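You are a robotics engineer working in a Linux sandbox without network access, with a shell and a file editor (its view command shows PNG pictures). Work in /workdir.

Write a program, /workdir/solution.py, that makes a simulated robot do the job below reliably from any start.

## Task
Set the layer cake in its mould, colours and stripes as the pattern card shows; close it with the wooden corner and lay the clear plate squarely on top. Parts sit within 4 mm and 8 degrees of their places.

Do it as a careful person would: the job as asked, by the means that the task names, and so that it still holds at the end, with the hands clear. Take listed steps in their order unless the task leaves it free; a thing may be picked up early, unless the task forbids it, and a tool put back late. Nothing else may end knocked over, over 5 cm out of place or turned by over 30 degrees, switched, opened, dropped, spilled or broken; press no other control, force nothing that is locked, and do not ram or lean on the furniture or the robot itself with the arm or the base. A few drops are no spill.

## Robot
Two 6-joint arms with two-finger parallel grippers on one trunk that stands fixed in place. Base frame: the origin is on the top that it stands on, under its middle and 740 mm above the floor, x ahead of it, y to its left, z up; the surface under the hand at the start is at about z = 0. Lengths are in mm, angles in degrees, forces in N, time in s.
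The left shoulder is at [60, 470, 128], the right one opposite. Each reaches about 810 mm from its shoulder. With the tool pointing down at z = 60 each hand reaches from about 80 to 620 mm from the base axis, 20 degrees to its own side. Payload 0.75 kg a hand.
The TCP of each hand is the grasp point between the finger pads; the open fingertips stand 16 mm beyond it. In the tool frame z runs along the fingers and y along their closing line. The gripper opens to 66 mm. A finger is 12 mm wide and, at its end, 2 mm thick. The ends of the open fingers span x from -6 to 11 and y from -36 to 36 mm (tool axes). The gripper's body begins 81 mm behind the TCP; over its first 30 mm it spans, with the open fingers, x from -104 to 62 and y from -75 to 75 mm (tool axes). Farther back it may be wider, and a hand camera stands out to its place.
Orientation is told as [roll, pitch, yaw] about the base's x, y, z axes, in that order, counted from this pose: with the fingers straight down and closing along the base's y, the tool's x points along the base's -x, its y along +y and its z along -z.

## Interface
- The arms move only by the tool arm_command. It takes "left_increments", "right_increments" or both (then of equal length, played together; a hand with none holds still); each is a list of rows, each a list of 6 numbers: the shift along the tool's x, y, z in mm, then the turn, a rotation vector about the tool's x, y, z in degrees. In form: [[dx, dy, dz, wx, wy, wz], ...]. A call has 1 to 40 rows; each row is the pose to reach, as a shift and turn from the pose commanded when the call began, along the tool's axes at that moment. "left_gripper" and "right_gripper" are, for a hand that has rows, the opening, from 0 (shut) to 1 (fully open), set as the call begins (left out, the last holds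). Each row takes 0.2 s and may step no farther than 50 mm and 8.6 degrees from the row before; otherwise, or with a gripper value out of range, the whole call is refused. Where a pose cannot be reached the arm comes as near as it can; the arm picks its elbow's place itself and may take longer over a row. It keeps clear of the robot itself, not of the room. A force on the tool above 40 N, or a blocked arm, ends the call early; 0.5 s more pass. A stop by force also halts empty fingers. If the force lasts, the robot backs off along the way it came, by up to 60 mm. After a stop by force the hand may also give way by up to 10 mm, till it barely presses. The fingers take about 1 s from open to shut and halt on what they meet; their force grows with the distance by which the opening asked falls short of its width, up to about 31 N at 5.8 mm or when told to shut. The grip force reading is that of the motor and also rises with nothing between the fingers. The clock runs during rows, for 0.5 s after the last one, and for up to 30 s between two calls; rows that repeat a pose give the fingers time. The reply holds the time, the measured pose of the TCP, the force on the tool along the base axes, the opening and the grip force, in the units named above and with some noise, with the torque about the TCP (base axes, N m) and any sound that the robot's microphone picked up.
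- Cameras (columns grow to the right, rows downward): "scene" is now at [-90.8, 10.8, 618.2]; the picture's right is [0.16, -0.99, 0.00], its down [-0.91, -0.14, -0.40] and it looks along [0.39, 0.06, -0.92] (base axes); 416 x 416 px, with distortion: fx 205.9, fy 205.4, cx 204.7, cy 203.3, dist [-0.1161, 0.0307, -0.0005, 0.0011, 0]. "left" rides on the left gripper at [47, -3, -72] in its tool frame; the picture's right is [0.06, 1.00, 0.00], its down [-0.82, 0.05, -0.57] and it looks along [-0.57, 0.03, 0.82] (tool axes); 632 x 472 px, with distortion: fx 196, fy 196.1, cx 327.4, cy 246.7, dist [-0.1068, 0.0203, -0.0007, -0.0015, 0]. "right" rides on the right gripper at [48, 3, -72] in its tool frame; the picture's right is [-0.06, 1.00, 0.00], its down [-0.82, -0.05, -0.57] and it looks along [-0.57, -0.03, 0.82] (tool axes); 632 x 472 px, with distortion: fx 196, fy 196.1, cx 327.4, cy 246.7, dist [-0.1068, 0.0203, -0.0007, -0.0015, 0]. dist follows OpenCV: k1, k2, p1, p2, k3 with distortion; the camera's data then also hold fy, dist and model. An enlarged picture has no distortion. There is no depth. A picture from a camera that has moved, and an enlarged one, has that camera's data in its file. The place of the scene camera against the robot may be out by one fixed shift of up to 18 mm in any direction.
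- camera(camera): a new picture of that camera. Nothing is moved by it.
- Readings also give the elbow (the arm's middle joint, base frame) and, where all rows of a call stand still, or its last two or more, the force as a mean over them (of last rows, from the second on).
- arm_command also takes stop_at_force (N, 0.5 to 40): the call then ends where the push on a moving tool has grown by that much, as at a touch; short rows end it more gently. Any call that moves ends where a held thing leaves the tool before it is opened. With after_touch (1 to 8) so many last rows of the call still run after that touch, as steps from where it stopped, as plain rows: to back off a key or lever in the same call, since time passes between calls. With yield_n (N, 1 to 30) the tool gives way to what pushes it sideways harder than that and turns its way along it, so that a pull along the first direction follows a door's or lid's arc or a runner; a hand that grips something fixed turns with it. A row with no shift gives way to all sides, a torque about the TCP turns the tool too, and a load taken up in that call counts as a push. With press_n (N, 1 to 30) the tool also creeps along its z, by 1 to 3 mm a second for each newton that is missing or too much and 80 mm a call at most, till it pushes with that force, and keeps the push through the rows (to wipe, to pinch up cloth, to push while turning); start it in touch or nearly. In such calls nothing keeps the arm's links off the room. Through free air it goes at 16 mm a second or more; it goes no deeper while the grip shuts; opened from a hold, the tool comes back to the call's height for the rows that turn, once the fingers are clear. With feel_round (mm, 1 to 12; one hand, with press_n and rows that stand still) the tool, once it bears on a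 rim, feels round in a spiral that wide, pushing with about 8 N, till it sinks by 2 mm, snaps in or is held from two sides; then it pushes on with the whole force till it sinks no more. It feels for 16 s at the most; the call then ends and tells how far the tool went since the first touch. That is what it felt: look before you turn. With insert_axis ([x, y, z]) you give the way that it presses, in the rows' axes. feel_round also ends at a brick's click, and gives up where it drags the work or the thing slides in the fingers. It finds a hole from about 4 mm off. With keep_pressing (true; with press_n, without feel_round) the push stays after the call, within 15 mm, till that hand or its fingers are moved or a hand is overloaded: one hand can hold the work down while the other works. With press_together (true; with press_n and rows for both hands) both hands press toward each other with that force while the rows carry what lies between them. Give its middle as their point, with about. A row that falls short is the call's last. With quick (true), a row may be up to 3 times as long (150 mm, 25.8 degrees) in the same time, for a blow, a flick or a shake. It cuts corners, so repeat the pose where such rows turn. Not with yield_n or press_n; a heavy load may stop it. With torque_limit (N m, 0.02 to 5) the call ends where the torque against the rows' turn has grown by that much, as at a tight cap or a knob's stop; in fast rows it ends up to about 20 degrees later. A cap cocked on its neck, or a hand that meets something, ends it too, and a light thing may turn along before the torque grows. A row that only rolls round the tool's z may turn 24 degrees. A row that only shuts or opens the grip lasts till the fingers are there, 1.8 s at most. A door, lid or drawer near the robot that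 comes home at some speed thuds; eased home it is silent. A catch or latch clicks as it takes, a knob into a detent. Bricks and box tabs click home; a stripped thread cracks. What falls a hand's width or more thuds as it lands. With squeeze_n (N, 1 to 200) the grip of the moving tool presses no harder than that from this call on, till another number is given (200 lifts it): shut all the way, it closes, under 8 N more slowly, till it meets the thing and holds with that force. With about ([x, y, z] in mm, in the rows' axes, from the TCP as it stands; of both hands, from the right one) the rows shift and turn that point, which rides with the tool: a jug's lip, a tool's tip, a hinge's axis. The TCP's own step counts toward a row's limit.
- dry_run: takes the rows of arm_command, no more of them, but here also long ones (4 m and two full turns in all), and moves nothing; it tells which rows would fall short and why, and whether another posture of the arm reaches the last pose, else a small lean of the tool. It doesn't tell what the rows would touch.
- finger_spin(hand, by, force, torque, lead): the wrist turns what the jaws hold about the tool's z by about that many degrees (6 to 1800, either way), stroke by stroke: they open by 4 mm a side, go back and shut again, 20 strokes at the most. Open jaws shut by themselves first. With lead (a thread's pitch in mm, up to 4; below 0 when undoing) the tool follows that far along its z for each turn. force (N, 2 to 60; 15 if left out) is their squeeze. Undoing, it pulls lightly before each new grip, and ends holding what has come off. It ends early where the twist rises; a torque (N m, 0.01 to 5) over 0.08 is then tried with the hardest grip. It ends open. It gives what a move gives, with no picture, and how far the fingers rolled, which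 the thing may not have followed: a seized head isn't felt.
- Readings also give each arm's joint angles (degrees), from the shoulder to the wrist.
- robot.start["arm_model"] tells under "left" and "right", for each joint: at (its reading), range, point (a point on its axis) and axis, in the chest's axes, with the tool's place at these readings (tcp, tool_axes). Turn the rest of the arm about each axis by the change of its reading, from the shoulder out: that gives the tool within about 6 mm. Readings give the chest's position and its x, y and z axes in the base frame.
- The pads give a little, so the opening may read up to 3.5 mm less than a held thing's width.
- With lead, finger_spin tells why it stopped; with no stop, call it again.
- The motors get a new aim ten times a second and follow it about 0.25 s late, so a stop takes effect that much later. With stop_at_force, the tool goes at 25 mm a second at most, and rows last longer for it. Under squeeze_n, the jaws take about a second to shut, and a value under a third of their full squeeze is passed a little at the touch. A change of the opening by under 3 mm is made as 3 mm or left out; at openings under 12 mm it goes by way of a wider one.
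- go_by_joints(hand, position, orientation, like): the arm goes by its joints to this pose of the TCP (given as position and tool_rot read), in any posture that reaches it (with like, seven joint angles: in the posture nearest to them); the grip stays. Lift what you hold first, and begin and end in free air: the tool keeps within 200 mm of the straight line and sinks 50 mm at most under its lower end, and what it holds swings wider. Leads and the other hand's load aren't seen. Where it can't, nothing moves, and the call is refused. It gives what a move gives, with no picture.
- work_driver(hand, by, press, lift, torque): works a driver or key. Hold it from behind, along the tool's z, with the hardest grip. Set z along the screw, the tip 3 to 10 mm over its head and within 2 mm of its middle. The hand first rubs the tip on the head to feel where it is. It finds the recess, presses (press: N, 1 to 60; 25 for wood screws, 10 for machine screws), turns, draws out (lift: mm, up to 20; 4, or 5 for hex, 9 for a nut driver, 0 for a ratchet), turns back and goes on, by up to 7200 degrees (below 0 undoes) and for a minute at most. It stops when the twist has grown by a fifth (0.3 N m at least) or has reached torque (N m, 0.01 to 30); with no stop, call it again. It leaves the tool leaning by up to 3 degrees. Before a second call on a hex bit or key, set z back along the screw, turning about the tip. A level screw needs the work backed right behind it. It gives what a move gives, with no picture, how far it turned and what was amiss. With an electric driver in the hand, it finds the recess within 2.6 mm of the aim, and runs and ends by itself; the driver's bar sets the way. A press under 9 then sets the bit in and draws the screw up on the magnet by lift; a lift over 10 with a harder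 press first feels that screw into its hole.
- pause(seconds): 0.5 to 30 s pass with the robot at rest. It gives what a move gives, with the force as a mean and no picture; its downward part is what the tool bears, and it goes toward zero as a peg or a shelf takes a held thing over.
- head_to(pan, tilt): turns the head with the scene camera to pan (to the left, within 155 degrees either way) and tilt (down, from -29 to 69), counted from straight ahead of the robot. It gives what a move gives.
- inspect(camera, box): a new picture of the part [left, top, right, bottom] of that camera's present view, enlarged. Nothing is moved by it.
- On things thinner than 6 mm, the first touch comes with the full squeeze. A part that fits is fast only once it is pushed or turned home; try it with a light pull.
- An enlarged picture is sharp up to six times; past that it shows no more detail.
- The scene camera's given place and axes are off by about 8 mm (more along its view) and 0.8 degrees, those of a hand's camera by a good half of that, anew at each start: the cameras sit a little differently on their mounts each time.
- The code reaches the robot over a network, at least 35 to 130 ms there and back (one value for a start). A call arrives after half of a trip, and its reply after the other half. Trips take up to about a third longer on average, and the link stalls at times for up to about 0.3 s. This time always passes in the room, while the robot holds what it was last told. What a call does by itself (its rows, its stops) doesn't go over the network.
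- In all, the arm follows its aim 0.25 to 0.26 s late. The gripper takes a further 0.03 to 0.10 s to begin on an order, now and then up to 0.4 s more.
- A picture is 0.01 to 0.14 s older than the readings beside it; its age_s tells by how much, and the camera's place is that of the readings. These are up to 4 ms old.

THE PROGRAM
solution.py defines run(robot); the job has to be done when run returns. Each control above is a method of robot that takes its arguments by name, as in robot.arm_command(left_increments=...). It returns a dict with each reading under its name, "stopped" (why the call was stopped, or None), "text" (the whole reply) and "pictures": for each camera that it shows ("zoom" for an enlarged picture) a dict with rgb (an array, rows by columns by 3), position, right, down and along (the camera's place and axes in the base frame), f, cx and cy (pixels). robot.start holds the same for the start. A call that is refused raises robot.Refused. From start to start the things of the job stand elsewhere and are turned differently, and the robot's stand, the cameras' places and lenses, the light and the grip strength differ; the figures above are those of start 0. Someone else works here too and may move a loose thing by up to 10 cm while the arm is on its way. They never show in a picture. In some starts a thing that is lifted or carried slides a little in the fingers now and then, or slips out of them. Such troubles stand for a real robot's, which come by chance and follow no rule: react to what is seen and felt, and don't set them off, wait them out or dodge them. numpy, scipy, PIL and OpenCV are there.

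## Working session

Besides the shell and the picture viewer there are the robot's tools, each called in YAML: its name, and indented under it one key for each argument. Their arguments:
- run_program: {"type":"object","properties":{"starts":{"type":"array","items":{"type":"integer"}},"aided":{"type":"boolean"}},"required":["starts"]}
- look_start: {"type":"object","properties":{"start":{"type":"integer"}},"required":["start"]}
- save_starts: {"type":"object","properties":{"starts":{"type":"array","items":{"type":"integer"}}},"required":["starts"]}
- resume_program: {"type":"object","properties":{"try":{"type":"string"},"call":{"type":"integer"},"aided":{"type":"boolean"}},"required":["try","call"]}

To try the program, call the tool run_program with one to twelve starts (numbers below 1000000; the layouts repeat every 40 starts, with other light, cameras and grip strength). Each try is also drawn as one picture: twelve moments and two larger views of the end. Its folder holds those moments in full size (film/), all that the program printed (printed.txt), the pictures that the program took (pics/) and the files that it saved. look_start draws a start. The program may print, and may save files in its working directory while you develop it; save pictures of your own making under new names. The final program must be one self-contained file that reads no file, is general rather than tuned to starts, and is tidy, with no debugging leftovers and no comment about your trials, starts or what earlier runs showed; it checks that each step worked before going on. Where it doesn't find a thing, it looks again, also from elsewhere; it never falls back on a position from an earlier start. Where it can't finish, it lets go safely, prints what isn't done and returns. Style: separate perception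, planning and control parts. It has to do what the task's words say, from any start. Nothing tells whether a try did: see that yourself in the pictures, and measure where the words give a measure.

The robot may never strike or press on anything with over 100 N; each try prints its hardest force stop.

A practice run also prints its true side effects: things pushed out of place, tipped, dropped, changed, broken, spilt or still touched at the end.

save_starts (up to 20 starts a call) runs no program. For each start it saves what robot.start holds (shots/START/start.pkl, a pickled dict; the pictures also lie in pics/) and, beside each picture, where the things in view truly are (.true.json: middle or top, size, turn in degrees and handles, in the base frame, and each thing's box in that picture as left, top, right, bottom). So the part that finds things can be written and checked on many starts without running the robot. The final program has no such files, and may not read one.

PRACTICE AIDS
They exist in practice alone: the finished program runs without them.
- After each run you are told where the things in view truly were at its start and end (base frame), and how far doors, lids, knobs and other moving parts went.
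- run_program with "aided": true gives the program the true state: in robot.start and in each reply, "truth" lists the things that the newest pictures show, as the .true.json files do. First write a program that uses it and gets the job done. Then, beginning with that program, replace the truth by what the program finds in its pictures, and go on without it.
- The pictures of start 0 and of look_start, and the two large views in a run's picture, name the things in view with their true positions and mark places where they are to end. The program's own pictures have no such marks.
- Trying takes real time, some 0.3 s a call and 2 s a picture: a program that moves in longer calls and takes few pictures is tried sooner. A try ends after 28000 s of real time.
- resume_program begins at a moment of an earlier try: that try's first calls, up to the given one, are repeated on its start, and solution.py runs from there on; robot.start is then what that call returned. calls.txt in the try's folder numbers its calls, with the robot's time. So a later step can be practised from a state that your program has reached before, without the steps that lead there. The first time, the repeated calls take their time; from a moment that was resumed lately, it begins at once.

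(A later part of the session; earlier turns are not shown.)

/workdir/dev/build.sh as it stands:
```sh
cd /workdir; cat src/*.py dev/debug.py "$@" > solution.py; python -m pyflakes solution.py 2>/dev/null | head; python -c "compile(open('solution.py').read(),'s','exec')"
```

```bash
cd /workdir; cat src/60_plan.py src/70_arm.py | head -c 29500
```

```text
# ----------------------------------------------------------------------------------------------
# Planning: which block goes where, in which hand and held how
# ----------------------------------------------------------------------------------------------

GRIP_DEPTH = 11.0       # how far the fingertips reach down a block
LEAN = 12.0             # a block is set down leaning from its neighbour, to leave room for a finger
SEAM = 0.3              # the least gap aimed at between two blocks
CAKE_SQUEEZE = 3.5      # N, half of what dents cake
WOOD_SQUEEZE = 30.0
CORNER_DEPTH = 7.0      # a shallow grip, as the inner finger has to stay above the cake
CORNER_TIP = 6.0        # so the corner is tipped till its holes reach the pins
KNOB_DEPTH = 18.0
HAND_SHAPE = box_corners((-104, -75, -127), (75, 75, -97))

Setting = namedtuple("Setting", "heading lean pitch cost")
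Transfer = namedtuple("Transfer", "block cost arm grasp gap setting ways", defaults=[None] * 5)


def cell_place(cell):
    """Where a cell's middle is in the mould."""
    return (1.5 - np.array(cell)) * PITCH


def grasp_on(turned, pitch):
    """The fingertips' pose on a block: turned about the upright, pitched about their closing line."""
    return turn(z=turned) @ shift(z=BLOCK_HEIGHT - GRIP_DEPTH) @ turn(y=pitch) @ DOWN


def leaning(setting):
    """Tips a block in the mould over its foot's edge, away from the neighbour on the fingers' line."""
    if setting.heading % 180:
        return shift(x=-BLOCK / 2) @ turn(y=-setting.lean) @ shift(x=BLOCK / 2)
    return shift(y=-BLOCK / 2) @ turn(x=setting.lean) @ shift(y=BLOCK / 2)


def settings_for(cell):
    """The ways to hold a block as it is set in a cell, the plainest first."""
    settings = []
    for heading in (0, 90, 180, 270):
        along, across = cell if heading % 180 else cell[::-1]
        for lean in ([LEAN] if along else [0.0, LEAN]):
            if (along, across) == (3, 0):
                continue    # it would lean on a pin
            for pitch in (0, 8, -8, 14, -14, 20, -20, 26):
                cost = lean / 3 + (pitch / 10) ** 2 + {0: 0.0, 90: 0.3, 180: 2.0, 270: 0.3}[heading]
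                settings.append(Setting(heading, lean, pitch, cost))
    return sorted(settings, key=lambda setting: setting.cost)


def keeps_off_robot(arm, joints):
    """Whether the gripper's body keeps off the mast and the arm's shoulder. A leaning hand needs more room."""
    tip = arm.chain.forward(joints)[0] @ shift(z=16)

    def room(points):
        local = apply(inv(tip), points)
        return np.linalg.norm(local - np.clip(local, HAND_SHAPE[0], HAND_SHAPE[-1]), axis=1).min()

    mast = [(-0.2 * z, 0, z) for z in range(0, 300, 20)]
    shoulder = [(*arm.chain.points[0, :2], z) for z in range(0, 150, 20)]
    return room(mast) > 45 + 0.6 * lean_of(tip) and room(shoulder) > 58 + 1.45 * lean_of(tip)


def is_easy(arm, joints):
    """Whether a posture was found that keeps the joints off their limits and the elbow bent."""
    return joints is not None and arm.chain.room(joints) >= 7 and joints[2] >= 22


def strain(arm, scene, tip, rise):
    """What it costs to have the fingertips there and rise above; infinite where they can't be."""
    hand = apply(tip, HAND_SHAPE)
    behind = np.abs(scene.backdrop[:, 1] - hand[:, 1:2]) < 60
    to_cards = np.where(behind, scene.backdrop[:, 0] + 0.53 * hand[:, 2:] - hand[:, :1], np.inf).min()
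    wrist = apply(raised(tip, rise), (0, 0, -arm.chain.wrist_length - 16))
    if to_cards < -15 or norm(wrist - arm.chain.points[1]) > arm.chain.length + 10:
        return np.inf
    postures = [arm.posture(pose) for pose in (raised(tip, rise), tip)]
    if not all(is_easy(arm, joints) for joints in postures) or not keeps_off_robot(arm, postures[1]):
        return np.inf
    return max(0.0, 50 - postures[0][2]) / 4 + max(0.0, 25 - to_cards) / 3


def finger_points(gap):
    """Points all over the open fingers, in the fingertips' frame."""
    return [(x, side * (gap / 2 + thick), -back) for back in (0, 4, 8, 12, 17, 24, 32, 42, 52, 62) for side in (-1, 1)
            for x in np.linspace(-5 - 0.367 * back, 5 + 0.2 * back, 4) for thick in (0, 1.65 + 0.435 * back)]


def finger_room(scene, tip, gap, but):
    """How far the fingers keep from all things but one."""
    points = apply(tip, finger_points(gap))
    return min(thing.distance(points) for thing in {scene.mould, *scene.around(but)})


def opening_for(scene, thing, tip, width=BLOCK):
    """The widest opening from which the fingers can shut on a thing, and what it costs."""
    best = (None, np.inf)
    for slack, cost in ((3, 12.0), (5, 5.0), (8, 2.0), (12, 0.5), (18, 0.0)):
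        if finger_room(scene, tip, width + slack, thing) < slack / 4:
            break
        best = (width + slack, cost)
    return best


def hand_is_clear(scene, tip):
    """Whether the gripper's body keeps off the table and the things on it."""
    points = apply(tip, np.mgrid[-104:77:15, -75:76:15, -127:-96:30].reshape(3, -1).T)
    return points[:, 2].min() > TRAY_TOP + 10 and all(thing.distance(points) > 8 for thing in scene.things())


def above(tip, height):
    """The fingertips' pose drawn upward, as nearly as that can be done square to their closing line."""
    way = np.array([0, 0, 1]) - tip[2, 1] * tip[:3, 1]
    return shift(*way * height / way[2]) @ tip


def route(arm, start, goal):
    """The poses by which a hand gets from start to goal in front of the mast and the shoulders."""
    rear, front = sorted([start, goal], key=lambda pose: pose[0, 3])
    if rear[0, 3] < 125 and abs(start[1, 3] - goal[1, 3]) > 80:
        for ahead in np.arange(min(front[0, 3], 230) - rear[0, 3], 0, -15):
            if is_easy(arm, arm.posture(shift(x=ahead) @ rear)):
                return [shift(x=ahead) @ rear, goal]
    return [goal]


def best_transfer(arms, scene, cell, block, tries, known):
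    """The least costly way to bring a block to a cell; one that has been tried again and again costs more.

    known keeps the strains worked out so far.
    """
    def cached(function, key, *arguments):
        if key not in known:
            known[key] = function(*arguments)
        return known[key]

    best = Transfer(block, np.inf)
    stripes = 90 if scene.pattern[cell[0]][cell[1]][1] else 0
    foot = scene.mould.pose @ shift(*cell_place(cell), FLOOR)
    for setting in settings_for(cell):
        for arm, half in product(arms, (0, 180)):
            if setting.cost >= best.cost:
                return best
            turned = (setting.heading - stripes + half) % 360
            grasp = grasp_on(turned, setting.pitch)
            gap, cost = cached(opening_for, (block, turned, setting.pitch), scene, block, block.pose @ grasp)
            cost += setting.cost + cached(strain, (arm, block, turned, setting.pitch), arm, scene, block.pose @ grasp,
                                          CARRY_HEIGHT - block.place[2])
            if cost < best.cost:
                tip = foot @ leaning(setting) @ grasp_on(setting.heading, setting.pitch)
                cost += cached(strain, (arm, cell, setting), arm, scene, tip, CARRY_HEIGHT - FLOOR)
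                cost += abs(wrap(yaw_of(block.pose) + turned)) / 180
            ways = [(arm, block, turned), (arm, cell, setting.heading)]
            cost += 4 * max(0, *(tries[way] - 1 for way in ways))
            if cost < best.cost:
                best = Transfer(block, cost, arm, grasp, gap, setting, ways)
    return best


def plan_transfer(arms, scene, cell, tries):
    """Chooses the block for a cell so that the other cells of its colour can still be served.

    The transfer has no arm if that block has to be moved elsewhere first.
    """
    colour = scene.pattern[cell[0]][cell[1]][0]
    cells = [other for other in CELLS if other not in scene.cake and scene.pattern[other[0]][other[1]][0] == colour]
    blocks = [block for block in scene.loose if block.colour == colour]
    known = {}
    transfers = [[best_transfer(arms, scene, other, block, tries, known) for block in blocks] for other in cells]
    costs = np.array([[min(transfer.cost, 1000) for transfer in row] for row in transfers])
    costs[0] *= 1.01
    return transfers[0][linear_sum_assignment(costs)[1][0]]


def put_down_pitches(hold):
    """The pitches of the hand at which a block so held comes to rest, upright if it can, each with its cost."""
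    choices = []
    for pitch in range(-45, 46, 3):
        carried = turn(y=pitch) @ DOWN @ hold
        tilt = np.degrees(np.arccos(min(1.0, np.abs(carried[2, :3]).max())))
        if tilt < 18:
            choices.append((40 * (lean_of(carried) > 45) + (tilt / 5) ** 2 + (pitch / 15) ** 2, pitch))
    return sorted(choices)


def plan_put_down(arm, scene, block, hold):
    """The fingertips' pose with which a block so held is best set on a tray, and what that costs."""
    things = [thing for thing in scene.things() if thing is not block]
    places = []
    for spot in scene.spots:
        room = min(thing.distance([spot + (0, 0, 20)]) for thing in things)
        if room > 32:
            places.append((max(0.0, 55 - room) / 4 + abs(arm.chain.radius(shift(*spot)) - 330) / 80, tuple(spot)))
    trials = sorted((cost + place_cost + abs(yaw) / 90, pitch, yaw, spot) for cost, pitch in put_down_pitches(hold)
                    for place_cost, spot in places for yaw in range(-180, 180, 30))
    best = (None, np.inf)
    for cost, pitch, yaw, spot in trials:
        if cost >= best[1]:
            break
        tip = turn(z=yaw) @ turn(y=pitch) @ DOWN
        corners = apply(tip @ hold, block.solids[0].corners)
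        tip[:3, 3] = np.subtract(spot, (*corners.mean(0)[:2], corners[:, 2].min()))
        fingers = apply(tip, finger_points(OPENING))
        if hand_is_clear(scene, tip) and all(thing.distance(fingers) > 3 for thing in things):
            best = min(best, (tip, cost + strain(arm, scene, tip, CARRY_HEIGHT - TRAY_TOP)), key=lambda entry: entry[1])
    return best


def stray_grasps(block):
    """The grasps that a block offers however it lies, each with the width between the fingers and a cost."""
    pitches, asides = (0, -15, 15, -30, 30, -38, 38, -45, 45), (0, -4, 4, -8, 8)
    for axis, width in zip(block.pose[:3, :3].T, (BLOCK, BLOCK, BLOCK_HEIGHT)):
        if abs(axis[2]) < 0.6:
            up = np.array([0, 0, 1]) - axis[2] * axis
            frame = shift(*block.middle)
            frame[:3, :3] = np.c_[np.cross(axis, up) / norm(up), axis, up / norm(up)]
            top = min(apply(inv(frame), block.corners())[:, 2].max(), BLOCK_HEIGHT / 2)
            for half, pitch, aside, depth in product((0, 180), pitches, asides, (GRIP_DEPTH, 6)):
                tip = frame @ turn(z=half) @ shift(aside, 0, top - depth) @ turn(y=pitch) @ DOWN
                cost = (pitch / 15) ** 2 + (aside / 2.5) ** 2 + 2 * (GRIP_DEPTH - depth) + 20 * axis[2] ** 2
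                yield inv(block.pose) @ tip, width, cost


def plan_relay(arms, scene, block):
    """How a stray block is taken up so that it can be stood on a tray, or at least be laid there."""
    trials = []
    for grasp, width, cost in stray_grasps(block):
        pitches = put_down_pitches(inv(grasp))
        if pitches:
            trials.append((cost + pitches[0][0], cost, grasp, width))
    best = Transfer(block, np.inf)
    for least, cost, grasp, width in sorted(trials, key=lambda trial: trial[0]):
        tip = block.pose @ grasp
        if least + 4 >= best.cost:
            break
        gap, squeezing = opening_for(scene, block, tip, width)
        for arm in arms if gap and hand_is_clear(scene, tip) else []:
            taking = squeezing + strain(arm, scene, tip, CARRY_HEIGHT - block.level)
            if least + taking + 4 < best.cost:
                total = cost + taking + plan_put_down(arm, scene, block, inv(grasp))[1]
                best = min(best, Transfer(block, total, arm, grasp, gap), key=lambda transfer: transfer.cost)
    if not best.arm:
        raise Trouble(f"the {block.name} lies where no hand can take it")
    return best


def resting_place(scene, cell):
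    """Where a block's middle is to stand in the mould: in its cell, and clear of its neighbours."""
    place = cell_place(cell) + SEAM
    for axis in (0, 1):
        neighbour = scene.cake.get((cell[0] - 1, cell[1]) if axis == 0 else (cell[0], cell[1] - 1))
        if neighbour:
            face = apply(inv(scene.mould.pose), neighbour.corners())[:, axis].min()
            place[axis] = min(place[axis], face - BLOCK / 2 - SEAM)
    return place


def fits_cell(scene, block, cell):
    """Whether a block stands in the mould as that cell needs it, and near enough to be pushed home."""
    colour, across = scene.pattern[cell[0]][cell[1]]
    pose = scene.in_mould(block)
    return (block.colour == colour and lean_of(pose) < 12 and abs(pose[2, 3] - FLOOR) < 6
            and abs(wrap(yaw_of(pose) - 90 * across, 180)) < 15 and np.abs(pose[:2, 3] - cell_place(cell)).max() < 10)


def plan_push(arms, scene, cell, axis):
    """An arm, and its shut fingertips' poses before and after it pushes a block home along an axis of the mould."""
    block, way = scene.cake[cell], np.eye(3)[axis]
    place = scene.in_mould(block)[:3, 3]
    home = resting_place(scene, cell)[axis] + SEAM
    best = (np.inf, None, None, None)
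    for arm, heading, aside in product(arms, (0, 90, 180, 270), (0, 4)):
        lead = inv(turn(z=heading) @ DOWN)[:3, :3] @ way
        lean, thickness = (26, 1.7) if abs(lead[1]) > 0.5 else (14, 5.0) if lead[0] > 0 else (23, 5.0)
        contact = np.where(way, home - BLOCK / 2, place - (aside, aside, 0))
        contact[2] = PIN_TOP + 1.5
        slant = turn(*lean * np.cross(way, (0, 0, 1)))
        after = shift(*contact) @ slant @ shift(*-thickness * way) @ turn(z=heading) @ DOWN
        before, after = (scene.mould.pose @ shift(*-back * way) @ after for back in (home - place[axis] + 5, 0))
        if min(finger_room(scene, tip, 0, block) for tip in (before, after)) > 1.5:
            cost = strain(arm, scene, after, 55) + lean / 10 + aside / 2 + abs(wrap(heading)) / 90
            best = min(best, (cost, arm, before, after), key=lambda entry: entry[0])
    return best[1:]


def corner_grasps():
    """The fingertips' poses on either leg of the wooden corner; those near its centre of mass cost least."""
    return [(shift(*place, LEG_HEIGHT - CORNER_DEPTH) @ turn(z=heading + half) @ turn(y=pitch) @ DOWN,
             (along - 21) / 4 + (pitch / 6) ** 2)
            for along in (21, 45, 70, 100) for half in (0, 180) for pitch in (0, -15, 15)
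            for place, heading in (((along, -LEG_WIDTH / 2), 0), ((-LEG_WIDTH / 2, along), 90))]


def plate_grasps():
    """The fingertips' poses on the plate's knob, each with its cost."""
    return [(shift(z=KNOB_TOP - KNOB_DEPTH) @ turn(z=heading) @ turn(y=pitch) @ DOWN, (pitch / 8) ** 2)
            for heading in range(0, 360, 20) for pitch in (0, -14, 14, -26, 26)]


def corner_over_pins(height, aside=0.0, tip=CORNER_TIP):
    """The corner's pose in the mould, tipped toward its holes, with these at that height over the floor."""
    holes = HOLES.mean(0)[:2]
    tipped = turn(*np.array([-1, 1, 0]) * tip / np.sqrt(2))
    return CORNER_SEAT @ shift(*holes - aside, height) @ tipped @ shift(*-holes)


def is_seated(pose, seat, shift_limit, turn_limit):
    miss = step_between(seat, pose)
    return norm(miss[:3]) < shift_limit and norm(miss[3:]) < turn_limit


def is_on_pins(scene):
    """Whether both holes of the wooden corner are well down their pins."""
    miss = apply(scene.in_mould(scene.corner), HOLES) - apply(CORNER_SEAT, HOLES)
    return bool(np.abs(miss[:, :2]).max() < 3 and miss[:, 2].max() < PIN_TOP - FLOOR - 5)


def plan_part(arms, scene, part, grasps, width, goal):
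    """The arm, the grasp and the opening with which a part is best brought to its goal in the mould."""
    best = (np.inf, None, None, None)
    for grasp, least in sorted(grasps, key=lambda entry: entry[1]):
        if least >= best[0]:
            break
        gap, squeezing = opening_for(scene, part, part.pose @ grasp, width + 2)
        for arm in arms if gap and hand_is_clear(scene, part.pose @ grasp) else []:
            cost = least + squeezing
            for pose in (part.pose, scene.mould.pose @ goal):
                tip = pose @ grasp
                cost += strain(arm, scene, tip, CARRY_HEIGHT - pose[2, 3]) + abs(yaw_of(tip @ DOWN)) / 90
            best = min(best, (cost, arm, grasp, gap), key=lambda entry: entry[0])
    if not best[1]:
        raise Trouble(f"the {part.name} lies where no hand can take it")
    return best[1:]


def plan_put_back(arm, scene):
    """The fingertips' pose with which the held corner or plate is laid on the table, near where it came from."""
    part = arm.held
    rim = [(*point, 0) for point in circle(1.45 * PLATE_HALF, 24)] if part is scene.plate else part.edges.mean(1)
    for aside in sorted(product(range(-200, 201, 25), repeat=2), key=norm):
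        pose = flat(*arm.source[:2, 3] + aside, 0, yaw_of(arm.source))
        points, tip = apply(pose, rim), pose @ inv(arm.hold)
        if (points[:, 0].max() < 190 and points[:, 0].min() > -70 and np.hypot(*points[:, :2].T).min() > 80
                and all(thing.distance(points + (0, 0, 10)) > 15 for thing in scene.things())
                and strain(arm, scene, tip, CARRY_HEIGHT) < np.inf):
            return tip
    return None


# ----------------------------------------------------------------------------------------------
# Control, part 1: moving a soft arm exactly
# ----------------------------------------------------------------------------------------------

class Drift:
    """The step from where a tool is read to where it truly is, learnt from its camera's pictures."""

    def __init__(self, chain):
        self.chain = chain
        self.state = np.zeros(self.causes(chain.rest).shape[1])
        self.spread = np.eye(len(self.state))
        self.latest, self.remainder = np.full(6, 1000.0), np.zeros(6)

    def causes(self, joints):
        """The steps that bent joints, a shifted map and a shifted camera would each make."""
        pose, jacobian = self.chain.forward(joints)
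        place = pose[:3, 3] - (250, 0, 50)
        return np.hstack([jacobian * (1.3, 1.3, 1.3, 2.5, 2.5, 2.5), jacobian * (joints - self.chain.rest) * 0.007,
                          lever(place) * (7, 7, 2, 0.2, 0.2, 1), np.eye(6, 2) * place[:2] * 0.012,
                          np.kron(np.eye(2), pose[:3, :3]) * (3, 3, 3, 0.5, 0.5, 0.5)])

    def at(self, joints):
        nearness = np.exp(-(norm(joints - self.latest) / 45) ** 4)
        return self.causes(joints) @ self.state + nearness * self.remainder

    def is_fresh(self, joints):
        """Whether the latest picture was taken near this posture."""
        return norm(joints - self.latest) < 25

    def forget_latest(self):
        self.latest = np.full(6, 1000.0)

    def learn(self, joints, step, doubt):
        causes = self.causes(joints)
        noise = 4 * doubt + np.diag([2.0, 2.0, 2.0, 0.5, 0.5, 0.5]) ** 2
        weight = np.linalg.inv(causes @ self.spread @ causes.T + noise)
        surprise = step - causes @ self.state
        gain = self.spread @ causes.T @ weight / max(1.0, surprise @ weight @ surprise / 30)
        self.state += gain @ surprise
        self.spread -= gain @ causes @ self.spread
        self.latest, self.remainder = joints, step - causes @ self.state


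class Friction:
    """How far each joint comes to rest from its command: it sags, and it trails in either way."""

    def __init__(self):
        self.learnt = np.zeros((2, 6))
        self.recent = np.zeros((2, 6))

    def lag(self, way, radius):
        """way tells for each joint how it moves, from -1 through 0 (it is to stay) to 1."""
        out = (radius - 400) / 100
        sag = np.array([0.0, 0.84 + 0.265 * out, 0.53 + 0.035 * out, 0.0, -0.05, 0.0])
        trail = np.array([0.14, 0.65 + 0.165 * out, 0.34 - 0.035 * out, 0.16, 0.18, 0.135])
        down, up = self.learnt + self.recent
        return sag - way * trail + (down * (1 - way) + up * (1 + way)) / 2

    def leave(self, degrees):
        """What was learnt lately holds only near that posture."""
        self.recent *= np.exp(-(degrees / 30) ** 2)

    def learn(self, way, miss):
        change = np.clip(miss, -0.3, 0.3) * np.array([way == -1, way == 1])
        self.learnt += 0.1 * change
        self.recent = np.clip(self.recent + 0.5 * change, -0.3, 0.3)


class Arm:
    """One arm. Goals are true poses of the point between its fingertips, with the tool's axes."""

    def __init__(self, robot, side):
        self.robot, self.side = robot, side
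        self.chain = Chain(robot.start["arm_model"][side], robot.start["chest position"])
        self.drift, self.friction = Drift(self.chain), Friction()
        self.mount = inv(self.chain.tool) @ camera_pose(robot.start["pictures"][side])
        self.fingers = shift(z=16)
        self.aim = self.held = self.hold = self.source = None
        self.note(robot.start)

    def note(self, reply):
        self.read = shift(*reply[self.side + "_position"])
        self.read[:3, :3] = Rotation.from_euler("xyz", reply[self.side + "_tool_rot"], degrees=True).as_matrix()
        self.read = self.read @ DOWN
        self.all_joints = list(reply[self.side + "_joint angles"])
        rounded = np.array(self.all_joints)[self.chain.turning]
        exact = self.chain.solve(self.read, rounded)
        self.joints = rounded if exact is None else exact
        self.gap = reply[self.side + "_finger_gap"]

    @property
    def tool(self):
        return nudged(self.read, self.drift.at(self.joints))

    @property
    def tip(self):
        return self.tool @ self.fingers

    def held_level(self):
        self.held.pose = self.tip @ self.hold
        return self.held.level

    def posture(self, goal, seed=None):
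        """The joint angles, as read, that put the fingertips at the goal, or None."""
        tool = goal @ inv(self.fingers)
        joints = self.chain.solve(nudged(tool, -self.drift.at(self.joints)), seed)
        for _ in range(2):
            if joints is not None:
                joints = self.chain.solve(nudged(tool, -self.drift.at(joints)), joints)
        return joints

    def anchor(self):
        """Makes the commanded pose a known one, at which the arm stays where it is."""
        self.aim = self.chain.forward(self.joints - self.friction.lag(np.zeros(6), self.chain.radius(self.read)))[0]
        angles = Rotation.from_matrix((self.aim @ DOWN)[:3, :3]).as_euler("xyz", degrees=True)
        try:
            self.note(self.robot.go_by_joints(hand=self.side, position=self.aim[:3, 3].tolist(),
                                              orientation=angles.tolist(), like=self.all_joints))
        except self.robot.Refused:
            self.aim = self.read

    def command(self, aims, **options):
        rows = [step_between(np.eye(4), inv(self.aim) @ aim).tolist() for aim in aims]
        try:
            reply = self.robot.arm_command(**{self.side + "_increments": rows}, **options)
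        except self.robot.Refused as refusal:
            raise Trouble(f"a move of the {self.side} arm was refused: {refusal}") from refusal
        self.aim = aims[-1]
        self.note(reply)
        return reply

    def play(self, aims, gap=None, squeeze=None):
        options = {} if gap is None else {self.side + "_gripper": float(np.clip(gap / OPENING, 0, 1))}
        if squeeze:
            options["squeeze_n"] = squeeze
        reply = self.command(aims, **options)
        short = [key for key in reply if key.startswith(self.side + " hand")]
        if reply["stopped"] or short:
            self.aim = None
            raise Trouble(f"the {self.side} arm was stopped: {reply['stopped'] or short[0]}")

    def course(self, goals, speed):
        """The joint angles, row by row, for straight and softly begun moves through the goals."""
        course = [self.joints]
        for goal in goals:
            first, last = course[-1], self.posture(goal, course[-1])
            if last is None or self.chain.room(last) < 1:
                raise Trouble(f"the {self.side} arm can't reach {goal[:3, 3].round()}")
            ends = np.array([(self.chain.forward(joints)[0] @ self.fingers)[:3, 3] for joints in (first, last)])
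            spin = np.abs(last - first).max() + abs(last[0] - first[0])
            count = int(np.ceil(max(norm(ends[1] - ends[0]) / (0.2 * speed), spin / 4.5, 2)))
            for part in np.arange(1, count) / count:
                part = part * part * (3 - 2 * part)
                between = first + part * (last - first)
                pose = self.chain.forward(between)[0]
                pose[:3, 3] = ends[0] + part * (ends[1] - ends[0])
                joints = self.chain.solve(pose @ inv(self.fingers), between)
                course.append(between if joints is None else joints)
            course.append(last)
        return course

    def follow(self, course, gap=None):
        """Runs through the joint angles, leading each joint by as much as it will lag."""
        if self.aim is None:
            self.anchor()
        self.friction.leave(norm(course[-1] - course[0]))
        way, aims = np.zeros(6), []
        for before, joints in zip(course, course[1:]):
            way = np.clip(way + (joints - before) / (0.025, 0.025, 0.04, 0.04, 0.04, 0.2), -1, 1)
            lag = self.friction.lag(way, self.chain.radius(self.chain.forward(joints)[0]))
            last, aim = aims[-1] if aims else self.aim, self.chain.forward(joints - lag)[0]
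            step = step_between(last, aim)
            count = int(max(norm(step[:3]) / 48, norm(step[3:]) / 8.2)) + 1
            aims += [nudged(last, step * (k + 1) / count) for k in range(count)]
        while aims:
            count = next((k for k, aim in enumerate(aims[:40]) if norm(step_between(self.aim, aim)[3:]) > 150), 40)
            self.play(aims[:count], gap)
            aims = aims[count:]
        self.friction.learn(way, self.joints - course[-1])

    def move(self, *goals, speed=110.0, gap=None):
        self.follow(self.course(goals, speed), gap)

    def is_at(self, goal, within, higher, lower, point):
        miss = apply(goal, point) - apply(self.tip, point)
        return norm(miss[:2]) <= within and -higher <= miss[2] <= lower

    def settle(self, goal, within=0.4, higher=1.0, lower=1.0, point=(0, 0, 0)):
        """Brings a point that rides with the fingertips to its place at the goal, or a little higher or lower.

        The big joints stick and slip, so small misses are made good by the wrist alone.
        """
        self.move(goal, speed=40.0)
        for _ in range(8):
            if self.is_at(goal, within, higher, lower, point):
                return
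            miss = apply(goal, point) - apply(self.tip, point)
            if norm(miss[:2]) > 3 or norm(step_between(self.tip, goal)[3:]) > 2:
                self.move(goal, speed=40.0)
                continue
            pose, jacobian = self.chain.forward(self.joints)
            jacobian = lever(pose[:3, :3] @ apply(self.fingers, point)) @ jacobian
            moving = [3, 4] if -higher <= miss[2] <= lower else [1, 3, 4]
            change = np.zeros(6)
            change[moving] = np.linalg.solve(jacobian[:len(moving), moving], miss[:len(moving)])
            self.follow([self.joints, self.joints + change / 2, self.joints + change])

    def press(self, goal, force):
        """Goes toward the goal till the push has grown by that force."""
        step = step_between(self.tip, goal)
        aims = [nudged(self.aim, step * part) for part in np.linspace(0, 1, 21)[1:]]
        self.command(aims, stop_at_force=force)
        self.aim = None

    def grip(self, gap, squeeze=None, rows=1):
        if self.aim is None:
            self.anchor()
        self.play([self.aim] * rows, gap, squeeze)
```

```bash
cd /workdir; sh dev/build.sh; python dev/lint.py; df -h /workdir | tail -1; du -sh runs
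```

```text
once: ['run']
attrs never read set()
no doc: ['__init__', '__init__', '__init__']
/dev/vda        252G   33G   49G  40% /
31G	runs
```

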